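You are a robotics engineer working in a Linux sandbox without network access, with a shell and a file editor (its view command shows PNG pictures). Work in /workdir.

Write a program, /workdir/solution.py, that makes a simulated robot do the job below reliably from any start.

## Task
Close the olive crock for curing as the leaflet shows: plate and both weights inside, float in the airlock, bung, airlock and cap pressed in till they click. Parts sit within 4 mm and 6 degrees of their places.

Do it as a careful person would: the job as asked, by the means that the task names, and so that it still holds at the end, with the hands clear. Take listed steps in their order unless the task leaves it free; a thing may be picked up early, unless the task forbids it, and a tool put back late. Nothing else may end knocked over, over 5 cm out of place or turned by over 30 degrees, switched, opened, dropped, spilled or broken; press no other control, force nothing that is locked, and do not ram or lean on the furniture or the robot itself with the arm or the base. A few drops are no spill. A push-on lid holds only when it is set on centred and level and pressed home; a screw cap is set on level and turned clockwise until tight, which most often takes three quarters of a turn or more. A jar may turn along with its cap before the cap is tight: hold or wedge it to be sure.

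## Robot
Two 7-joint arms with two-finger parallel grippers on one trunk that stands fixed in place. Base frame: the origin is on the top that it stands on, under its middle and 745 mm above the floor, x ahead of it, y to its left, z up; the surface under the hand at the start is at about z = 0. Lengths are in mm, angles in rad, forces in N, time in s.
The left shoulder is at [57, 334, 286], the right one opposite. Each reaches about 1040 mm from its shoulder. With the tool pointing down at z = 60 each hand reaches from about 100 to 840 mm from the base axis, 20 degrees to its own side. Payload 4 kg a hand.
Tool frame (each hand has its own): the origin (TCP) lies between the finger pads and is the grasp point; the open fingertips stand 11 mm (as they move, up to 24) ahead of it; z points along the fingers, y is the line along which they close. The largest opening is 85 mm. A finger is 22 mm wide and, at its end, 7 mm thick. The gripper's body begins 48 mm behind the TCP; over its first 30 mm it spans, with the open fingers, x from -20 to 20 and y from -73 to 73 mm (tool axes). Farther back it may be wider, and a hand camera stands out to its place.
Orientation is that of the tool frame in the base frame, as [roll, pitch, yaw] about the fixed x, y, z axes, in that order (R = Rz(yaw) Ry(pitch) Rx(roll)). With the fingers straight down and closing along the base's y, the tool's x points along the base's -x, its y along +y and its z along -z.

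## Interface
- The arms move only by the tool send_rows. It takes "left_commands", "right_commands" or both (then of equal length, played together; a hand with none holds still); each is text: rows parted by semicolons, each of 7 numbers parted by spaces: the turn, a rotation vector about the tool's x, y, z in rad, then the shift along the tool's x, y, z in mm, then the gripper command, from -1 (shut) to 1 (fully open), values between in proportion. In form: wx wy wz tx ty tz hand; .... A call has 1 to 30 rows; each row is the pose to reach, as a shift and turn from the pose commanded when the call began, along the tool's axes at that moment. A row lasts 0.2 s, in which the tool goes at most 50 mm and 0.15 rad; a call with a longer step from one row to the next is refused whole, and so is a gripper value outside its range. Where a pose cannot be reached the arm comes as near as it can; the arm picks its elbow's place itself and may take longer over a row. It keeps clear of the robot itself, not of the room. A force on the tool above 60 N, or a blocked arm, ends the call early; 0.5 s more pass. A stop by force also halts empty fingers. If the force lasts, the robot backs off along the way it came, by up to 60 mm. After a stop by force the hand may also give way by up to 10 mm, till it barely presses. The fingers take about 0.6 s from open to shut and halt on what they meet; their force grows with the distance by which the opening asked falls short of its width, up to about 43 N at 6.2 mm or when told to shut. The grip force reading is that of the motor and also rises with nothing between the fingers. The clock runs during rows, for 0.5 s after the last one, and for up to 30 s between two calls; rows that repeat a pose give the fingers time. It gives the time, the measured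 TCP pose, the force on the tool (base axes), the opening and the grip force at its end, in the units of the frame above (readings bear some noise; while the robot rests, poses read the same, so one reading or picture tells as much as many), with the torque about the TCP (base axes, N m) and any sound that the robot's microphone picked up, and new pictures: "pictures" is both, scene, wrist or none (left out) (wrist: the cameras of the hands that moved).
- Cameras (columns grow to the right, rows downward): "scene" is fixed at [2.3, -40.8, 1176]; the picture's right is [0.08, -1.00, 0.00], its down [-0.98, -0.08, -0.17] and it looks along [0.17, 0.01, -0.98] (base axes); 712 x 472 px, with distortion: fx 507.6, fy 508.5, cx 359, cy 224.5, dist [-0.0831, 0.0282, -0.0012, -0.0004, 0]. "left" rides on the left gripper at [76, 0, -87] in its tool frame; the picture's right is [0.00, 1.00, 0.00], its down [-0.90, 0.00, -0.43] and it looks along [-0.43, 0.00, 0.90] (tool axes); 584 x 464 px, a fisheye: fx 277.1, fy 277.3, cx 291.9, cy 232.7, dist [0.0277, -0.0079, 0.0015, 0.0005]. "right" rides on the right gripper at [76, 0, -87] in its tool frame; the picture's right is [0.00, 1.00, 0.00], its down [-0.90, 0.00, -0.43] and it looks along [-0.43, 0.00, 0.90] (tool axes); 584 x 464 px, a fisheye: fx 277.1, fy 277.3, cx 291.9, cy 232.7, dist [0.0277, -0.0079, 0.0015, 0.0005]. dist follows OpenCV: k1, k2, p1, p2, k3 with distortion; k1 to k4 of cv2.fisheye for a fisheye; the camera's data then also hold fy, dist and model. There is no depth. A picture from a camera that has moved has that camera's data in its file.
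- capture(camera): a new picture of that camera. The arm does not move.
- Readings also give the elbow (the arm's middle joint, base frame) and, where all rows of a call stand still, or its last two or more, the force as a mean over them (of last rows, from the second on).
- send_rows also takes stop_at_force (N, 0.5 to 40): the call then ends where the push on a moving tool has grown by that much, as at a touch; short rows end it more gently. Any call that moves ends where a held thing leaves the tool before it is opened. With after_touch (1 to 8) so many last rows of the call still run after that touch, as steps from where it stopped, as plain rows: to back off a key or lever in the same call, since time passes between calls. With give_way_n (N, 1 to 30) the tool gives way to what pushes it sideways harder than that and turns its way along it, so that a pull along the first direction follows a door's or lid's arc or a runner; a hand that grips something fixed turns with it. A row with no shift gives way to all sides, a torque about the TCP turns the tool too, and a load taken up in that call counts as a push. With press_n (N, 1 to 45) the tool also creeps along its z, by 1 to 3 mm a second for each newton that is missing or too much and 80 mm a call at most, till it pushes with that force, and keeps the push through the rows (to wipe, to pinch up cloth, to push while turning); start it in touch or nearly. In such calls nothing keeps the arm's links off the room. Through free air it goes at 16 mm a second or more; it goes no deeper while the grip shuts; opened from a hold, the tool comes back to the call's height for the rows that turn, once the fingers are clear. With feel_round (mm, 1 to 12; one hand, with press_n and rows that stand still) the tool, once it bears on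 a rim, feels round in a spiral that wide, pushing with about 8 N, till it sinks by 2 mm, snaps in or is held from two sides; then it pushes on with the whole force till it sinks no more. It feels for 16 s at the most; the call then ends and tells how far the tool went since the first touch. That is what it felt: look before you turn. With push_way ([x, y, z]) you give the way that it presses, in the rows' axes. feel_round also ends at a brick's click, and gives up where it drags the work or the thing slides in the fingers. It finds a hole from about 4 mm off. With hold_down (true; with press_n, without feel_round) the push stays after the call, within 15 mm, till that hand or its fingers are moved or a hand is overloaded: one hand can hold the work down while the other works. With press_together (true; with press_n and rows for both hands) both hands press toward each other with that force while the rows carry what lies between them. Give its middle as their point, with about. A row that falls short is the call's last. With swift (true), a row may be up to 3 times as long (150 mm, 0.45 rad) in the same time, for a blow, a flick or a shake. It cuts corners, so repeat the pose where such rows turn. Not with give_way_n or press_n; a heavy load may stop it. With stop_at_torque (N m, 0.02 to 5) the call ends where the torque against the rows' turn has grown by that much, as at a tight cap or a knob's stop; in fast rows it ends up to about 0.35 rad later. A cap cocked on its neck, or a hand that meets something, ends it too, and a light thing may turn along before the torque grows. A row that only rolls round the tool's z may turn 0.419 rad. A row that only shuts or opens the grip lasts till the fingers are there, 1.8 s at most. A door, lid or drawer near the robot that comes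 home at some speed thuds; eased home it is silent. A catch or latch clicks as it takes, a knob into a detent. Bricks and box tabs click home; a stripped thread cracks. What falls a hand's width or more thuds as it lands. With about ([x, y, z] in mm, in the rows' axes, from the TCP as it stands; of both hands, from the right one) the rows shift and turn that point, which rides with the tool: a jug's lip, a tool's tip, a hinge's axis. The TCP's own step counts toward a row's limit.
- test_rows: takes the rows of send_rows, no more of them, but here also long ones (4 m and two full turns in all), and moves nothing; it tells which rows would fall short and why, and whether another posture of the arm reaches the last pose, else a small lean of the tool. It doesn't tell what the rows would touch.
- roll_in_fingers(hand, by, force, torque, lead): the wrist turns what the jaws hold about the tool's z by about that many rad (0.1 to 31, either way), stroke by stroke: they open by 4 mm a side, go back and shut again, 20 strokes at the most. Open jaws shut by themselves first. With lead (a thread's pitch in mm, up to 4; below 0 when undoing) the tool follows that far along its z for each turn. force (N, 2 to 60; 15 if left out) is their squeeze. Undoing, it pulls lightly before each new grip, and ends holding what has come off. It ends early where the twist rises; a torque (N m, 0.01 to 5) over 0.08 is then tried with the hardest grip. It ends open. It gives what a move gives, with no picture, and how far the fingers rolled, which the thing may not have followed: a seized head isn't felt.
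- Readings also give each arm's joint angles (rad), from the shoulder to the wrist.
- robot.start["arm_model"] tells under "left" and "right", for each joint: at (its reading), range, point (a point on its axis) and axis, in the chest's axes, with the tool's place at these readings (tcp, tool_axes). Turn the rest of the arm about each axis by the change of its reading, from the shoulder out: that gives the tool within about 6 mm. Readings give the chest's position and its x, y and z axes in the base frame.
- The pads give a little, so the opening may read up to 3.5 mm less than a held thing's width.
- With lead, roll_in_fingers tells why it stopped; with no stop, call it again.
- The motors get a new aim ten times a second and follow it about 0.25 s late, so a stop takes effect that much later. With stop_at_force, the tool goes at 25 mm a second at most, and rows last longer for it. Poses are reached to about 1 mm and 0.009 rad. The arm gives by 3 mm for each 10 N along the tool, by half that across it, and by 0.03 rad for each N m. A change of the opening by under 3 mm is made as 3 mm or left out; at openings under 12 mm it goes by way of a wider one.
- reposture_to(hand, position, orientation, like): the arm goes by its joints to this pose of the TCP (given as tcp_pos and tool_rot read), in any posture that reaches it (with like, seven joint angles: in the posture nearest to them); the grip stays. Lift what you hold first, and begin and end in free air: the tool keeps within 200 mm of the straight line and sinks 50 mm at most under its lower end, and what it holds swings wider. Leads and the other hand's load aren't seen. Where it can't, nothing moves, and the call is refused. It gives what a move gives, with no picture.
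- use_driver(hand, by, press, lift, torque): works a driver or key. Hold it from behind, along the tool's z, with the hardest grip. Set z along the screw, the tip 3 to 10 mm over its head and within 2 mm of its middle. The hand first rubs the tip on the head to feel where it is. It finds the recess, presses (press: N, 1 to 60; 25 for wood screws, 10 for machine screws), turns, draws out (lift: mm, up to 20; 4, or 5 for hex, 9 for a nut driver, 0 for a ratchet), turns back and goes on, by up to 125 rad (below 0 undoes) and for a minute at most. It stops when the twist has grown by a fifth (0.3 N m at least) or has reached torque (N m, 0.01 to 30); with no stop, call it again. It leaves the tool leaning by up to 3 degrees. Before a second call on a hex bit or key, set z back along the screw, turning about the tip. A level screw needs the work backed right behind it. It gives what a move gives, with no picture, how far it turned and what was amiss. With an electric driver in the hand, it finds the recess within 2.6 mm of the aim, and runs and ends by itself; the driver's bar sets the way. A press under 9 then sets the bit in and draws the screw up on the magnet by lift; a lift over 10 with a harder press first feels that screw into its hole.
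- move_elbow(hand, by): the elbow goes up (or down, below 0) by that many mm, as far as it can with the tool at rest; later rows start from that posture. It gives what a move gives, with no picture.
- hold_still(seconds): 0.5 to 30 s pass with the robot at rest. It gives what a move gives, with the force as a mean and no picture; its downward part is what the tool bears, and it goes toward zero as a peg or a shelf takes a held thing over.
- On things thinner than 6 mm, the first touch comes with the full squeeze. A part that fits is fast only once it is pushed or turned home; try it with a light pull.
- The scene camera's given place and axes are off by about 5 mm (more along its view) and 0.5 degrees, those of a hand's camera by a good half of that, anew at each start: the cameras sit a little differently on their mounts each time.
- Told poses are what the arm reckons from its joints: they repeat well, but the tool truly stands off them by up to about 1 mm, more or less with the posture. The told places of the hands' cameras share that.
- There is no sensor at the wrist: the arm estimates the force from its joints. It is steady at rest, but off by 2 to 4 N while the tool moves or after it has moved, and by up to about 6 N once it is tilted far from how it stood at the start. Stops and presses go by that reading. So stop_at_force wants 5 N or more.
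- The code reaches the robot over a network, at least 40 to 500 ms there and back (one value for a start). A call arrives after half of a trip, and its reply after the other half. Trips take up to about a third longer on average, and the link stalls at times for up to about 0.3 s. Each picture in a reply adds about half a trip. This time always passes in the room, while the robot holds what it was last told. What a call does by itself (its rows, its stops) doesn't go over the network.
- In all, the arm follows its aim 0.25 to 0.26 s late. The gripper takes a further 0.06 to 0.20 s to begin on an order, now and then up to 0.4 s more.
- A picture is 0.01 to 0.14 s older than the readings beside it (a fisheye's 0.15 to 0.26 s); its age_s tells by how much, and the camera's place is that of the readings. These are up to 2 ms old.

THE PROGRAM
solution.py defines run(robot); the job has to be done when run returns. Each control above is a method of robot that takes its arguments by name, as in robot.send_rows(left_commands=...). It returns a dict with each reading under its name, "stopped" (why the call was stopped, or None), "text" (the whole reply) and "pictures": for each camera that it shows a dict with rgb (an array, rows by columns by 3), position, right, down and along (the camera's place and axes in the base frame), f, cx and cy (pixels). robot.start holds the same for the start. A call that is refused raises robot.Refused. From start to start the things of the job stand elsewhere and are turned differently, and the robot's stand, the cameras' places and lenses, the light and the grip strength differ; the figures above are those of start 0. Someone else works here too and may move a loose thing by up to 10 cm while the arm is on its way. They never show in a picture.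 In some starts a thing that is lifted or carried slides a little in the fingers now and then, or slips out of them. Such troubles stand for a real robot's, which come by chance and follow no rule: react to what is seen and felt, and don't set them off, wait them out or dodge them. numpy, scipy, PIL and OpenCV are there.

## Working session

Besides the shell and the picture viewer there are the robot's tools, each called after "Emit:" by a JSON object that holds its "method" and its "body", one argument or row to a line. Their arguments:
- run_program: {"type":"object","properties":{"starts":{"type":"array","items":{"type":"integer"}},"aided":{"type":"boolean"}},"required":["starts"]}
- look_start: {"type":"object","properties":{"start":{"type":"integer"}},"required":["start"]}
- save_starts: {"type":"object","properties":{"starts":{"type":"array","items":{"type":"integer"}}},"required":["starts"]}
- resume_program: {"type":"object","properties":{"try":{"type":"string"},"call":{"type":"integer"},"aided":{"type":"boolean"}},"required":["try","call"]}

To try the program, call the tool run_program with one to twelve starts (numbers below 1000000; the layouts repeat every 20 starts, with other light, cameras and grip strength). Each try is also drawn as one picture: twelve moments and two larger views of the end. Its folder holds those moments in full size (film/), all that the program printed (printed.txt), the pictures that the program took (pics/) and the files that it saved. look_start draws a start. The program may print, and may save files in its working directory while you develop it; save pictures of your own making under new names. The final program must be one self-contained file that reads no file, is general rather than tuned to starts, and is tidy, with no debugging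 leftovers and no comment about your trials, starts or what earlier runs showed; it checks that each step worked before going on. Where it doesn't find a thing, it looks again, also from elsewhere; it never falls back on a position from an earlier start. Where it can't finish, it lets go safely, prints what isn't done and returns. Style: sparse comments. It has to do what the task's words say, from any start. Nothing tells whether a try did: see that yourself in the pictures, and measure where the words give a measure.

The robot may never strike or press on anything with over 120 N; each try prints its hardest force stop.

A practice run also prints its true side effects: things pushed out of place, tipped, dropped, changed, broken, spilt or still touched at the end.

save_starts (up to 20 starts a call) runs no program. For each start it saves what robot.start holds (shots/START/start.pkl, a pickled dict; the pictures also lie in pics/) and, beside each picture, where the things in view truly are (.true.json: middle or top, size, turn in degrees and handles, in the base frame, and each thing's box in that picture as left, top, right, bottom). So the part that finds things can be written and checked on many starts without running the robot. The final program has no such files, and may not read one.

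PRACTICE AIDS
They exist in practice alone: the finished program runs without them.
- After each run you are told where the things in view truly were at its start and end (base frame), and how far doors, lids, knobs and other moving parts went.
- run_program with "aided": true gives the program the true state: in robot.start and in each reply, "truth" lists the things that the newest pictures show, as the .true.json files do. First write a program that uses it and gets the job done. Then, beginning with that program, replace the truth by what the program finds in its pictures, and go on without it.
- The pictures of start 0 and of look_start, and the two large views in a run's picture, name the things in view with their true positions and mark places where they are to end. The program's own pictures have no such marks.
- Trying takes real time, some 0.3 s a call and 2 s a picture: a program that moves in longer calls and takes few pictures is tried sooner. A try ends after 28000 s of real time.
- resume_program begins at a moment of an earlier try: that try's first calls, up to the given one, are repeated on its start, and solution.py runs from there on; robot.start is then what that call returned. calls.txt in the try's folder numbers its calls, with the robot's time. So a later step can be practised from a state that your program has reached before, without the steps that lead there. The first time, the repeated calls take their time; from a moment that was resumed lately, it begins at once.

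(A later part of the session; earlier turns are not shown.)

```bash
cd /workdir && ls && wc -l src/*.py final_v1.py && cat build.sh && diff <(cat src_v1/*.py) <(cat src/{a_head,b_find,b_parts,b_view,c_arm,d_job}.py) | head -300
```

```text
__pycache__
build.sh
dev
final.py
final_v1.py
pics
runs
shots
solution.py
src
src_v1
start0
view
    77 src/a_head.py
   105 src/b_find.py
    96 src/b_parts.py
   139 src/b_view.py
   196 src/c_arm.py
   524 src/d_job.py
   239 src/job0.py
   318 src/job1.py
    22 src/parts0.py
    34 src/truth0.py
    16 src/x_bung.py
     2 src/x_d0.py
     3 src/x_d1.py
    24 src/x_drop.py
    16 src/x_exam.py
    33 src/x_feel.py
     1 src/x_k0.py
     1 src/x_k1.py
    45 src/x_lay.py
    27 src/x_press.py
    32 src/x_res.py
    16 src/x_see.py
    58 src/x_tip.py
    70 src/z_dev.py
  1083 final_v1.py
  3177 total
#!/bin/sh
cd /workdir/src; cat a_head.py b_parts.py b_view.py b_find.py c_arm.py d_job.py > ../final.py
if [ "$1" = final ]; then cp ../final.py ../solution.py; else cat ../final.py z_dev.py $2 $3 > ../solution.py; fi
python3 -m py_compile ../solution.py
152a153,167
> def righted(views, part, pose):
>     """A cup's outline is the same both ways up; its mouth is the end that is less evenly lit."""
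>     ends = {0: [], part.height: []}
>     for view in views:
>         facing = unit(view.camera.p - part.middle(pose)) @ pose.R[:, 2]
>         if abs(facing) > 0.5:
>             end = part.height * (facing > 0)
>             points = np.vstack([disc(0.75 * part.radius * share ** 0.5, end) for share in np.linspace(0.05, 1, 6)])
>             light, plane = sample(view.lab, view.project(pose.place(points))[None])[0, :, 0], points * FLAT + UP
>             mottle = light - plane @ np.linalg.lstsq(plane, light, rcond=None)[0]
>             ends[end].append(np.ptp(np.percentile(mottle, (15, 85))) / (np.median(light) + 10))
>     foot, top = (np.mean(unevenness or 0.18) for unevenness in ends.values())
>     return pose if foot >= top else pose @ Pose(part.height * UP, turn([0, np.pi, 0]))
> 
> 
162c177,178
<     return max(poses, key=lambda pose: sum(np.sum(view.matches(part, pose) - 0.35) for view in views), default=None)
---
>     best = max(poses, key=lambda pose: sum(np.sum(view.matches(part, pose) - 0.35) for view in views), default=None)
>     return righted(views, part, best) if best and part in CUPS else best
256a273
> CUPS = FLOAT, CAP
414a432
>         self.missed = []  # orientations in which the arm has fallen short
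551a570
>             self.missed.append(goal.R)
565a585,602
>     def nudge(self, shift):
>         """Creeps that far, or until something pushes back; tells whether it did."""
>         return bool(self.send(self.line(self.pose + shift, 0.5), stop_at_force=6))
> 
>     def feel_middle(self, guess):
>         """Touches the wall round the load on four sides and sets the load down midway."""
>         middle = guess + 1.5 * UP
>         for way in np.eye(3)[:2]:
>             touches = []
>             for side in (-1, 1):
>                 self.settle(middle, 0.5)
>                 if self.nudge(8 * side * way):
>                     touches.append(way @ (self.pose.p - middle.p))
>             if len(touches) == 2:
>                 middle += np.mean(touches) * way
>         self.settle(middle, 0.5)
>         self.settle(middle + -1.5 * UP)
> 
783c820,821
<                 arm.travel(tool, self.clear)
---
>                 with suppress(Trouble):     # a picture from nearby will do
>                     arm.travel(tool, self.clear)
811a850
>                     cost += sum(5 * (np.linalg.norm(turn_between(missed, tool.R)) < 0.5) for missed in arm.missed)
950,951d988
<         if part is LID and seated():
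<             arm.settle(arm.pose + -offset() * FLAT, 0.5)
953a991,1005
>     def centre(self, arm, goal):
>         """The lid has play: it is centred by feel and, as the pushes shift it, drawn back with the cap."""
>         crock, axis = self.fitted[0], lambda: (arm.pose @ arm.held).p * FLAT
>         central, drift = arm.pose + (crock.pose.p - axis()), goal.p * FLAT - crock.pose.p
>         if arm.load.part is LID:
>             arm.feel_middle(central)
>             crock.pose = Pose(axis(), crock.pose.R)
>         elif 1 < np.linalg.norm(drift) < 5:
>             arm.settle(arm.pose + 1.5 * UP, 0.5)
>             arm.nudge((central.p - arm.pose.p) * FLAT - 1.5 * unit(drift))   # the cap has some play too
>             arm.settle(central, 0.5)
>         else:
>             return goal
>         return Pose(crock.pose.p + goal.p[2] * UP, goal.R)
> 
1009a1062,1063
>         if part in (LID, CAP):
>             goal = self.centre(arm, goal)
1046c1100
<         if arm.load.balks and part in (FLOAT, CAP) and part.swivels(pose):   # lying, their two ends look much alike
---
>         if arm.load.balks and part in CUPS and part.swivels(pose):   # its two ends may have been mixed up
1084,1975d1137
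< 
< 
< def hand_spheres(gap):
<     side = [(0, s * (gap / 2 + 8), 0, 14) for s in (-1, 1)] + [(0, s * (gap / 4 + 34), -45, 20) for s in (-1, 1)]
<     back = [(0, 0, -85, 42), (0, 0, -140, 48), (0, 0, -210, 50), (0, 0, -290, 52), (76, 0, -95, 28), (55, 0, -170, 45)]
<     return np.array(side + back, float)
< 
< 
< class Job:
<     def __init__(self, robot):
<         self.robot = robot
<         self.left, self.right = Arm(robot, 'left'), Arm(robot, 'right')
<         self.things = {}
<         self.top = CROCK.height
< 
<     def station(self, arm):
<         return Pose([300, 250 if arm is self.left else -330, 360], tool_axes(np.pi))
< 
<     def park(self, arm):
<         arm.travel(Pose([290, arm.shoulder[1] * (0.95 if arm is self.left else 1.2), 360], tool_axes(np.pi)), self.top + 110)
< 
<     def survey(self, arm):
<         arm.travel(self.station(arm), self.top + 110)
<         reply = look(arm, 'survey')
<         for part in (CROCK, PLATE, WEIGHT, LID, BUNG, BODY, FLOAT, CAP):
<             found = [q for q in true_poses(reply, part) if part is CROCK or q.p[2] < 50]
<             if found:
<                 self.things[part] = found
< 
<     def calibrate(self, arm):
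<         centre = self.things[CROCK][0].p
<         for twist, height, shift in ((1.57, 190, 0), (1.57, 300, 50), (4.71, 300, 0), (4.71, 190, 40)):
<             R = tool_axes(arm.bearing(centre) + twist)
<             goal = Pose(centre + height * UP - (62 - shift) * R[:, 0], R)
<             if abs(wrap(goal.yaw - arm.pose.yaw)) > 0.3:
<                 arm.travel(goal, 250)
<             else:
<                 arm.glide(goal)
<             look(arm, 'calib')
< 
<     def clearance(self, tool, gap, skip):
<         spheres = hand_spheres(gap)
<         centres = tool.place(spheres[:, :3])
<         posts = [(*arm.shoulder[:2], 62, 350) for arm in (self.left, self.right)] + [(20, 0, 58, 120)]
<         posts += [(*q.p[:2], part.radius, q.p[2] + part.height) for part, poses in self.things.items()
<                   for q in poses if q.apart(skip) > 3]
<         x, y, radius, top = np.array(posts).T
<         aside = np.hypot(centres[:, :1] - x, centres[:, 1:2] - y) - radius
<         room = np.hypot(np.maximum(aside, 0), np.maximum(centres[:, 2:] - top, 0)) - spheres[:, 3:]
<         return min(room.min(), (centres[2:, 2] - spheres[2:, 3]).min() - 5)
< 
<     def grasp(self, part, yaw, lean):
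<         R = tool_axes(yaw, lean)
<         depth = (part.hold - part.floor - 11 * abs(np.sin(lean))) / np.cos(lean)
<         return Pose(part.hold * UP + (depth - fingertip(part.width)) * R[:, 2], R)
< 
<     def plan(self, arm, part, where, goals):
<         options = []
<         for yaw in (0, np.pi) if part.bar else np.radians(np.arange(0, 360, 15)):
<             for lean in np.radians(np.arange(-44, 45, 4)):
<                 grasp = self.grasp(part, yaw, lean)
<                 tool = where @ grasp
<                 wrist = np.linalg.norm(tool.p - 309 * tool.R[:, 2] - arm.shoulder)
<                 if wrist < 252:
<                     continue
<                 room = self.clearance(tool, part.width + 24, where)
<                 camera = tool.place([76, 0, -87])
<                 cost = abs(lean) * 10 + 0.3 * max(0, 20 - room) + 0.02 * max(0, camera[0] - 440)
<                 cost += 0.3 * abs(abs(arm.twist(tool) - np.pi) - 1.4)
<                 options.append((cost, grasp, room, lean))
<         for cost, grasp, room, lean in sorted(options, key=lambda o: o[0]):
<             tool = where @ grasp
<             if room > 0 and all(arm.posture(tool + rise * UP) is not None for rise in (0, 100)):
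<                 if not part.bar or any(arm.posture(goal @ grasp) is not None for goal in goals):
<                     print(f'   plan {part.name}: lean {np.degrees(lean):.0f} twist {arm.twist(tool):.2f} room {room:.0f}')
<                     return grasp
<         raise Trouble('no grasp')
< 
<     def fetch(self, arm, part, goals):
<         where = max(self.things[part], key=lambda q: q.p[0])
<         for _ in range(4):
<             grasp = self.plan(arm, part, where, goals)
<             tool = where @ grasp
<             arm.opening = part.width + 24
<             arm.travel(tool + 100 * UP, max(self.top + 90, 215))
<             seen = see(look(arm, 'above ' + part.name), part, where)
<             self.things[part] = [q for q in self.things[part] if q is not where] + [seen]
<             if seen.raw['tilt'] > 8:
<                 raise RuntimeError(f'tilted {seen.raw}')
<             if seen.apart(where) > 4:
<                 print('   MOVED (above)', part.name, where.p, seen.p, seen.raw)
<                 where = seen
<                 continue
<             where = seen
<             tool = where @ grasp
<             arm.settle(tool + 35 * UP, 0.8)
<             if arm.lower(33, 10):
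<                 note(arm, 'BUMP')
<             arm.settle(tool, 0.6)
<             seen = see(look(arm, 'at ' + part.name), part, where)
<             if seen is None or seen.apart(where) > 2:
<                 print('   MOVED (at)', part.name, where.p, seen and seen.raw)
<                 arm.rise(arm.pose.p[2] + 60)
<                 continue
<             arm.set_fingers(0)
<             note(arm, 'grip ' + part.name)
<             arm.held = arm.pose.inverse() @ where
<             self.things[part] = [q for q in self.things[part] if q is not where]
<             arm.glide(arm.pose + 30 * UP, 10)
<             self.check(arm, part, look(arm, 'lifted ' + part.name), 'lifted')
<             return
<         raise Trouble('no pick')
< 
<     def check(self, arm, part, reply, tag):
<         guess = arm.pose @ arm.held
<         seen = see(reply, part, guess)
<         local = arm.pose.R.T @ (seen.p - guess.p)
<         print('   SLID' if np.abs(local).max() > 1.9 or seen.raw['tilt'] > 2 else '   held', tag, part.name, local.round(1), 'tilt', seen.raw['tilt'], 'gap', arm.gap)
<         if np.abs(local).max() > 25:
<             raise Trouble('gone')
<         arm.held = arm.pose.inverse() @ Pose(seen.p, guess.R)
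< 
<     def sight(self, arm, part, goal, top):
<         tool = (goal @ arm.held.inverse()) + (top + 30 - goal.p[2]) * UP
<         camera = tool.place([76, 0, -87])
<         angle = np.radians(-8 if part in (PLATE, LID) else 5)
<         ray = tool.R @ [-np.sin(angle), 0, np.cos(angle)]
<         hit = camera + ray * (top - camera[2]) / ray[2]
<         return tool + (goal.p - hit) * FLAT
< 
<     def put(self, arm, part, base, offset=Pose([0, 0, 0])):
<         goal_of = lambda q: upright(q.p * FLAT + part.seat * UP, q.yaw) @ offset
<         where = self.seats[base]
<         if part is PLATE:
<             where = upright(where.p, arm.bearing(where.p) + np.pi / 2)
<         goal = goal_of(where)
<         self.fetch(arm, part, [goal, goal @ upright([0, 0, 0], np.pi)] if part is PLATE else [goal])
<         if part is not WEIGHT:
<             options = [upright(goal.p, goal.yaw + a) for a in ((0, np.pi) if part is PLATE else np.radians(np.arange(0, 360, 15)))]
<             options = [g for g in options if all(arm.posture(t) is not None for t in (g @ arm.held.inverse(), self.sight(arm, part, g, self.top)))]
<             goal = min(options, key=lambda g: abs(arm.twist(g @ arm.held.inverse()) - arm.twist(arm.pose)))
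<         sight = self.sight(arm, part, goal, self.top)
<         arm.rise(sight.p[2])
<         arm.swing(sight)
<         arm.settle(sight, 2)
<         note(arm, 'sight')
<         reply = look(arm, 'sight ' + part.name)
<         self.check(arm, part, reply, 'sight')
<         seen = see(reply, base, where)
<         if seen.apart(where) > 3:
<             print('   MOVED base', base.name, where.p, seen.p)
<         goal = goal_of(seen) if part is WEIGHT else upright(seen.p * FLAT + part.seat * UP, goal.yaw)
<         tool = goal @ arm.held.inverse()
<         arm.glide(tool.at_height(sight.p[2]), 20)
<         arm.settle(tool + (self.top + 5 - goal.p[2]) * UP)
<         self.check(arm, part, look(arm, 'over ' + part.name), 'over')
<         if part is FLOAT:
<             hit = arm.lower(arm.pose.p[2] - (self.top + 1.5 + fingertip(22)), 6)
<         else:
<             hit = arm.lower(arm.pose.p[2] - tool.p[2] + 8, 7)
<         foot = (arm.pose @ arm.held).p[2]
<         note(arm, 'down ' + part.name, f'foot-seat {foot - part.seat:.1f}')
<         if foot - part.seat > 4 and part is not FLOAT:
<             print('   HIGH', see(look(arm, 'high ' + part.name), part, goal).raw)
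<             self.search(arm, part)
<         arm.set_fingers(part.width + (12 if part is WEIGHT else 20))
<         arm.held = None
<         self.top = max(self.top, part.seat + part.height)
<         if part in (BUNG, BODY, CAP):
<             self.press(arm, part, goal)
<         arm.glide(arm.pose + 20 * UP, 10)
<         arm.rise(self.top + 75)
<         R = tool_axes(arm.pose.yaw)
<         arm.glide(Pose(seen.p * FLAT + (self.top + 75) * UP - 62 * R[:, 0], R))
<         reply = look(arm, 'placed ' + part.name)
<         self.seats[part] = see(reply, part, goal)
<         print('   placed', part.name, self.seats[part].raw['foot_top_z'], 'off', (self.seats[part].p - goal.p).round(1), 'yaw', round(np.degrees(wrap(self.seats[part].yaw - goal.yaw))), 'tilt', self.seats[part].raw['tilt'])
< 
<     def search(self, arm, part):
<         arm.send([arm.pose] * 5, press_n=10, feel_round=4)
<         note(arm, 'feel')
< 
<     def press(self, arm, part, goal):
<         gap = {BUNG: 6, BODY: 24, CAP: 14}[part]
<         arm.glide(arm.pose + 30 * UP, 15)
<         over = Pose(goal.p * FLAT + (self.top + 8 + fingertip(gap)) * UP, tool_axes(arm.pose.yaw))
<         arm.opening = gap
<         arm.settle(over, 0.6)
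<         arm.lower(14, 6)
<         note(arm, 'touch', f'tips {arm.pose.p[2] - fingertip(gap) - self.top:.1f}')
<         for force in (15, 25, 35, 45):
<             arm.send([arm.pose] * 8, press_n=force)
<             note(arm, f' push {force}')
<             if 'snap' in arm.reading['text']:
<                 break
<         else:
<             for _ in range(4):
<                 arm.glide(arm.pose + -2.5 * UP, 1.3)
<                 note(arm, ' push more')
<                 if 'snap' in arm.reading['text'] or arm.read('contact_force')[2] > 53:
<                     break
<         arm.glide(arm.pose + 45 * UP, 10)
<         note(arm, 'off')
< 
<     def run(self):
<         left, right = self.left, self.right
<         self.survey(right)
<         self.park(right)
<         self.survey(left)
<         self.calibrate(left)
<         self.seats = {CROCK: self.things[CROCK][0]}
<         self.put(left, PLATE, CROCK)
<         for angle in (0, np.pi):
<             self.put(left, WEIGHT, PLATE, upright([0, 0, 0], angle) @ Pose([0, 32.7, 0]))
<         self.park(left)
<         self.survey(right)
<         self.calibrate(right)
<         self.put(right, LID, CROCK)
<         self.put(right, BUNG, LID)
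<         self.put(right, BODY, BUNG)
```

```bash
cd /workdir && cp final_v1.py solution.py && cat src/a_head.py src/b_parts.py src/c_arm.py
```

```text
"""Closes the olive crock in the leaflet's order: plate, two weights, lid, bung, airlock, float, cap."""
from contextlib import suppress
from dataclasses import dataclass, replace
from itertools import cycle, product

import cv2
import numpy as np
from scipy.spatial.transform import Rotation

UP = np.array([0.0, 0.0, 1.0])
FLAT = np.array([1.0, 1.0, 0.0])
FINGERS_DOWN = np.diag([-1.0, 1.0, -1.0])


class Trouble(Exception):
    """A step went wrong in a way that another attempt may mend."""


def unit(v):
    return v / (np.linalg.norm(v, axis=-1, keepdims=True) + 1e-12)


def wrap(angle):
    return (angle + np.pi) % (2 * np.pi) - np.pi


def turn(vector):
    return cv2.Rodrigues(np.asarray(vector, float))[0]


def turn_between(a, b):
    """Rotation vector, in the axes of a, that takes a to b."""
    return Rotation.from_matrix(a.T @ b).as_rotvec()


def heading(angle):
    return np.array([np.cos(angle), np.sin(angle), 0.0])


def tool_axes(yaw, lean=0.0):
    """Fingers down, camera toward -heading(yaw); a lean about the closing line raises the camera."""
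    return turn(yaw * UP) @ FINGERS_DOWN @ turn([0, lean, 0])


class Pose:
    def __init__(self, p, R=np.eye(3)):
        self.p, self.R = np.array(p, float), np.array(R, float)

    def __matmul__(self, other):
        return Pose(self.place(other.p), self.R @ other.R)

    def __add__(self, shift):
        return Pose(self.p + shift, self.R)

    def place(self, points):
        return np.asarray(points) @ self.R.T + self.p

    def inverse(self):
        return Pose(-self.R.T @ self.p, self.R.T)

    def at_height(self, z):
        return Pose(self.p * FLAT + z * UP, self.R)

    def apart(self, other):
        return np.linalg.norm((self.p - other.p)[:2])

    @property
    def yaw(self):
        return np.arctan2(self.R[1, 1], self.R[0, 1]) - np.pi / 2

    @property
    def tilt(self):
        return np.arccos(np.clip(self.R[2, 2], -1, 1))


def upright(p, yaw=0.0):
    return Pose(p, turn(yaw * UP))


def disc(radius, z):
    angles = np.radians(np.arange(0, 360, 5))
    return np.c_[radius * np.cos(angles), radius * np.sin(angles), np.full(len(angles), z)]


def drum(radius, low, high):
    return np.vstack([disc(radius, low), disc(radius, high)])


def slab(length, width, *heights):
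    return np.array([(x * length / 2, y * width / 2, z) for x in (-1, 1) for y in (-1, 1) for z in heights])


def half_moon(*heights, radius=61.4, chord=5.3, handle=30.8):
    angles = np.linspace(np.arcsin(chord / radius), np.pi - np.arcsin(chord / radius), 37)
    return np.array([(radius * np.cos(a), radius * np.sin(a) - handle, z) for a in angles for z in heights])


@dataclass(frozen=True, eq=False)
class Part:
    """A part's frame has its origin at the foot, under the handle's middle; z is up, x runs along a handle."""
    name: str
    radius: float
    height: float
    pieces: tuple       # convex point sets, each with its shade against what surrounds it
    colour: tuple       # ranges of hue, saturation and value
    stands: float = 0   # usual height of the foot when loose
    seat: float = 0     # height of the foot when fitted
    width: float = 0    # between the fingers
    hold: float = 0     # height at which the fingers take it
    floor: float = 0    # height that the fingertips keep above
    period: float = 0   # turn after which it looks the same; 0 if round
    tips: float = 0     # opening at which the fingertips press it till it clicks
    squeeze: float = 0  # opening asked for while it is held
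    play: float = 22    # how much wider than the part the fingers open round it
    quality: float = 0.5  # that a match needs in a survey
    count: int = 1
    tilts: tuple = (0,)  # at which it can come to rest, in degrees

    def tinted(self, hsv):
        low, high = np.array(self.colour, np.float32).T
        hsv = np.where(hsv > [330, 2, 2], hsv - 360, hsv)
        return np.all((low <= hsv) & (hsv <= high), -1)

    def lowest(self, up):
        return min((points @ up).min() for points, _ in self.pieces)

    @property
    def topples(self):
        return len(self.tilts) > 1

    @property
    def waist(self):
        return self.height + self.floor - self.hold - 2.5

    def middle(self, pose):
        return pose.place(self.height / 2 * UP)

    def swivels(self, pose):
        """Whether a turn about the vertical makes a difference."""
        return bool(self.period) or abs(pose.R[2, 2]) < 0.9


BRIGHT, DARK, ANY = 1, -1, 0
HUES = (-30, 330)
CROCK = Part('crock', 75, 115, ((disc(68.9, 114), ANY), (drum(75, 108, 113), ANY)), (HUES, (0, 1), (0, 1)))
OPEN_CROCK = replace(CROCK, colour=((40, 110), (0.25, 1), (0.03, 0.7)))
PLATE = Part('plate', 63.5, 38, ((slab(57.2, 5.7, 37.6), BRIGHT), (drum(63.4, 0, 4.6), BRIGHT)),
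             (HUES, (0, 0.32), (0.2, 1)), stands=5, seat=62, width=6, hold=23, floor=10, period=np.pi,
             quality=0.65)
WEIGHT = Part('weight', 62, 34, ((half_moon(15.3), BRIGHT), (half_moon(0, 15.3), ANY)),
              ((20, 75), (0.08, 0.55), (0.18, 1)), stands=5, seat=66, width=12, hold=28, floor=17.5, period=2 * np.pi,
              play=14, quality=0.65, count=2)
LID = Part('lid', 75, 33, ((disc(10.15, 32.4), DARK), (drum(21.9, 26, 32), ANY), (drum(74.9, 7, 13), ANY)),
           ((0, 32), (0.12, 1), (0.15, 1)), stands=5, seat=108, width=44, hold=28, floor=17, quality=0.6)
BUNG = Part('bung', 15, 27, ((disc(4.6, 26.8), DARK), (drum(14.9, 11, 26.8), DARK),
                             (np.vstack([disc(8.5, 0.6), disc(10.1, 11)]), ANY), (disc(3.5, 0), DARK)),
            (HUES, (0, 0.5), (0, 0.33)), stands=2, seat=130, width=30, hold=25, floor=13, tips=13, squeeze=26,
            tilts=(0, 61, 90, 180))
AIRLOCK = Part('airlock', 18, 62, ((disc(15.45, 62), DARK), (disc(18.15, 62), BRIGHT), (drum(18.15, 14.5, 62), BRIGHT),
                                   (drum(4.1, 0, 14.5), BRIGHT)),
               (HUES, (0, 0.42), (0.28, 1)), stands=7, seat=143, width=36, hold=50, floor=38, tips=25,
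               tilts=(0, 90, 180))
FLOAT = Part('float', 11, 40, ((drum(10.5, 0, 38.7), ANY), (disc(8.1, 0), DARK)),
             ((34, 65), (0.48, 1), (0.35, 1)), stands=5, seat=160, width=22, hold=33, floor=24, tilts=(0, 90, 180))
CAP = Part('cap', 22, 15, ((drum(21.4, 0, 13.8), ANY), (disc(18.1, 0), DARK)),
           ((-20, 12), (0.5, 1), (0.2, 1)), stands=5, seat=197, width=44, hold=16, floor=3.5, tips=14,
           tilts=(0, 90, 180))
CUPS = FLOAT, CAP


def fingertip(gap):
    """How far the fingertips stand ahead of the TCP at this opening."""
    return 24 - 13 * (gap / 85) ** 2.6


class Arm:
    def __init__(self, robot, side):
        self.robot, self.side = robot, side
        self.reading = robot.start
        self.model = robot.start['arm_model'][side]
        self.chest = np.array(robot.start['chest position'], float)
        self.shoulder = np.array(self.model['point'][0]) * FLAT + self.chest
        self.lens = self.pose.inverse() @ camera_of(robot.start['pictures'][side])
        self.mount = Pose([0, 0, 0])
        self.opening = 85.0
        self.load = self.taken = self.held = None
        self.clicked = False
        self.missed = []  # orientations in which the arm has fallen short
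        self.edge = abs(self.shoulder[1]) + 120  # the room is known to be free up to this y

    def read(self, key):
        return np.array(self.reading[f'{self.side}_{key}'], float)

    @property
    def pose(self):
        return Pose(self.read('tcp_pos'), Rotation.from_euler('xyz', self.read('tool_rot')).as_matrix())

    @property
    def gap(self):
        return float(self.read('finger_gap'))

    @property
    def lowest(self):
        return self.pose.place(slab(22, self.gap, fingertip(self.gap)))[:, 2].min()

    @property
    def easy_twist(self):
        return np.clip(self.twist(self.pose), 1.4, 4.9)

    def holds(self, part):
        return max(part.width - 5, part.squeeze + 1.2) < self.gap < part.width + 3

    def look(self):
        picture = self.robot.capture(camera=self.side)['pictures'][self.side]
        return View(picture, self.mount, camera_of(picture) @ self.lens.inverse(), self.gap)

    def bearing(self, point):
        return np.arctan2(point[1] - self.shoulder[1], point[0] - self.shoulder[0])

    def twist(self, pose):
        """The tool's yaw about the arm's plane; the last joint ends at 0 and at 2 pi."""
        return (pose.yaw - self.bearing(pose.p - 309 * pose.R[:, 2])) % (2 * np.pi)

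    def forward(self, joints):
        frame, axes, points = Pose(self.chest), [], []
        for axis, point, angle in zip(self.model['axis'], self.model['point'], joints - self.model['at']):
            axes.append(frame.R @ axis)
            points.append(frame.place(point))
            R = turn(np.array(axis) * angle)
            frame = frame @ Pose(point - R @ point, R)
        return frame @ Pose(self.model['tcp'], np.array(self.model['tool_axes']).T), np.array(axes), np.array(points)

    def posture(self, pose):
        """Joint angles that reach the pose with the elbow up and room in every joint, or None."""
        wrist = pose.p - 309 * pose.R[:, 2]
        if not 250 < np.linalg.norm(wrist - self.shoulder) < 722:
            return None
        sign, moving = -self.model['axis'][0][2], [0, 1, 3, 4, 5, 6]
        for elbow in (0, 0.6, -0.6):
            joints = np.array([-sign * self.bearing(wrist), 0.4, elbow, 1.7, 0, 1.0, sign * (np.pi - self.twist(pose))])
            for _ in range(20):
                tool, axes, points = self.forward(joints)
                error = np.r_[pose.p - tool.p, 200 * tool.R @ turn_between(tool.R, pose.R)]
                if np.linalg.norm(error) < 0.5:
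                    room = np.minimum(*((np.array(self.model['range']) - joints[:, None]) * [-1, 1]).T)
                    free = np.all(room > [0.2, 0.2, 0.2, 0.03, 0.3, 0.1, 0.4 if elbow else 0.25])
                    if free and points[3, 1] < self.edge - 70:
                        return joints
                    break
                jacobian = np.c_[np.cross(axes, tool.p - points), 200 * axes][moving].T
                step = np.linalg.solve(jacobian.T @ jacobian + 20 * np.eye(6), jacobian.T @ error)
                joints[moving] += step * min(1, 0.4 / np.abs(step).max())
        return None

    def reaches(self, *poses):
        return all(self.posture(pose) is not None for pose in poses)

    def rows(self, poses):
        base = self.pose.inverse()
        steps = [base @ pose for pose in poses]
        grip = np.clip(self.opening / 42.5 - 1, -1, 1)
        rows = [np.r_[turn_between(np.eye(3), step.R), step.p, grip] for step in steps]
        return {f'{self.side}_commands': '; '.join(' '.join(f'{v:.4f}' for v in row) for row in rows)}

    def send(self, poses, **options):
        self.reading = self.robot.send_rows(**self.rows(poses), pictures='none', **options)
        self.clicked |= 'snap' in self.reading['text']
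        return self.reading['stopped']

    def follow(self, poses):
        """Goes through the poses, which are expected to lie in free air."""
        for first in range(0, len(poses), 20):
            stopped = self.send(poses[first:first + 20])
            if stopped:
                raise Trouble(f'the {self.side} arm was stopped: {stopped}')

    def line(self, goal, step):
        start = self.pose
        spin = turn_between(start.R, goal.R)
        count = int(max(np.linalg.norm(goal.p - start.p) / step, np.linalg.norm(spin) / 0.12)) + 1
        return [Pose(start.p + (goal.p - start.p) * s, start.R @ turn(spin * s))
                for s in np.linspace(0, 1, count + 1)[1:]]

    def glide(self, goal, step=30):
        self.follow(self.line(goal, step))

    def settle(self, goal, within=0.35):
        for _ in range(4):
            self.follow(self.line(goal, 20) + [goal])
            if np.linalg.norm(self.pose.p - goal.p) < within:
                break

    def swing(self, goal):
        """A straight move whose turn keeps off the end of the last joint."""
        start = self.pose
        yaw = self.twist(goal) - self.twist(start) + wrap(
            self.bearing(goal.p - 309 * goal.R[:, 2]) - self.bearing(start.p - 309 * start.R[:, 2]))
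        rest = turn_between(turn(yaw * UP) @ start.R, goal.R)
        count = int(max(np.linalg.norm(goal.p - start.p) / 32, (abs(yaw) + np.linalg.norm(rest)) / 0.11)) + 1
        self.follow([Pose(start.p + (goal.p - start.p) * s, turn(yaw * s * UP) @ start.R @ turn(rest * s))
                     for s in np.linspace(0, 1, count + 1)])

    def rise(self, z):
        if self.pose.p[2] < z - 1:
            self.glide(self.pose.at_height(z))

    def misses(self, goal):
        return np.linalg.norm(self.pose.p - goal.p) > 5 or np.linalg.norm(turn_between(self.pose.R, goal.R)) > 0.05

    def travel(self, goal, height):
        """Goes to the goal by way of that height, moving by the joints and ending with the elbow up."""
        self.rise(height)
        over = goal.at_height(max(height, goal.p[2]))
        joints = self.posture(over)
        try:
            if joints is None:
                self.swing(over)
            else:
                self.reading = self.robot.reposture_to(
                    hand=self.side, position=over.p.tolist(), like=joints.tolist(),
                    orientation=Rotation.from_matrix(over.R).as_euler('xyz').tolist())
        except self.robot.Refused:
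            self.swing(over)
        self.settle(goal, 3)
        if self.misses(goal):
            self.missed.append(goal.R)
            raise Trouble(f'the {self.side} arm fell short')

    def carry(self, goal):
        """Takes a load to the goal, in a level line if the arm can."""
        self.rise(goal.p[2])
        self.swing(goal)
        self.settle(goal, 2)
        if self.misses(goal):
            self.travel(goal, goal.p[2] + 60)

    def lower(self, depth, force):
        """Goes straight down until something pushes back; tells whether it did."""
        return bool(self.send(self.line(self.pose + -depth * UP, 4.5), stop_at_force=force))

    def nudge(self, shift):
        """Creeps that far, or until something pushes back; tells whether it did."""
        return bool(self.send(self.line(self.pose + shift, 0.5), stop_at_force=6))

    def feel_middle(self, guess):
        """Touches the wall round the load on four sides and sets the load down midway."""
        middle = guess + 1.5 * UP
        for way in np.eye(3)[:2]:
            touches = []
            for side in (-1, 1):
                self.settle(middle, 0.5)
                if self.nudge(8 * side * way):
                    touches.append(way @ (self.pose.p - middle.p))
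            if len(touches) == 2:
                middle += np.mean(touches) * way
        self.settle(middle, 0.5)
        self.settle(middle + -1.5 * UP)

    def push(self, force, inward=0.0, **options):
        way = unit(-UP - inward * heading(self.bearing(self.pose.p)))
        self.send([self.pose] * 8, press_n=force, push_way=(self.pose.R.T @ way).tolist(), **options)

    def set_fingers(self, opening):
        """Waits till the fingers are there or, in closing, bear on something."""
        self.opening = opening
        for _ in range(3):
            self.send([self.pose] * 2)
            if abs(self.gap - opening) < 4 or self.gap > opening and self.read('grasp_force') > 10:
                break
```

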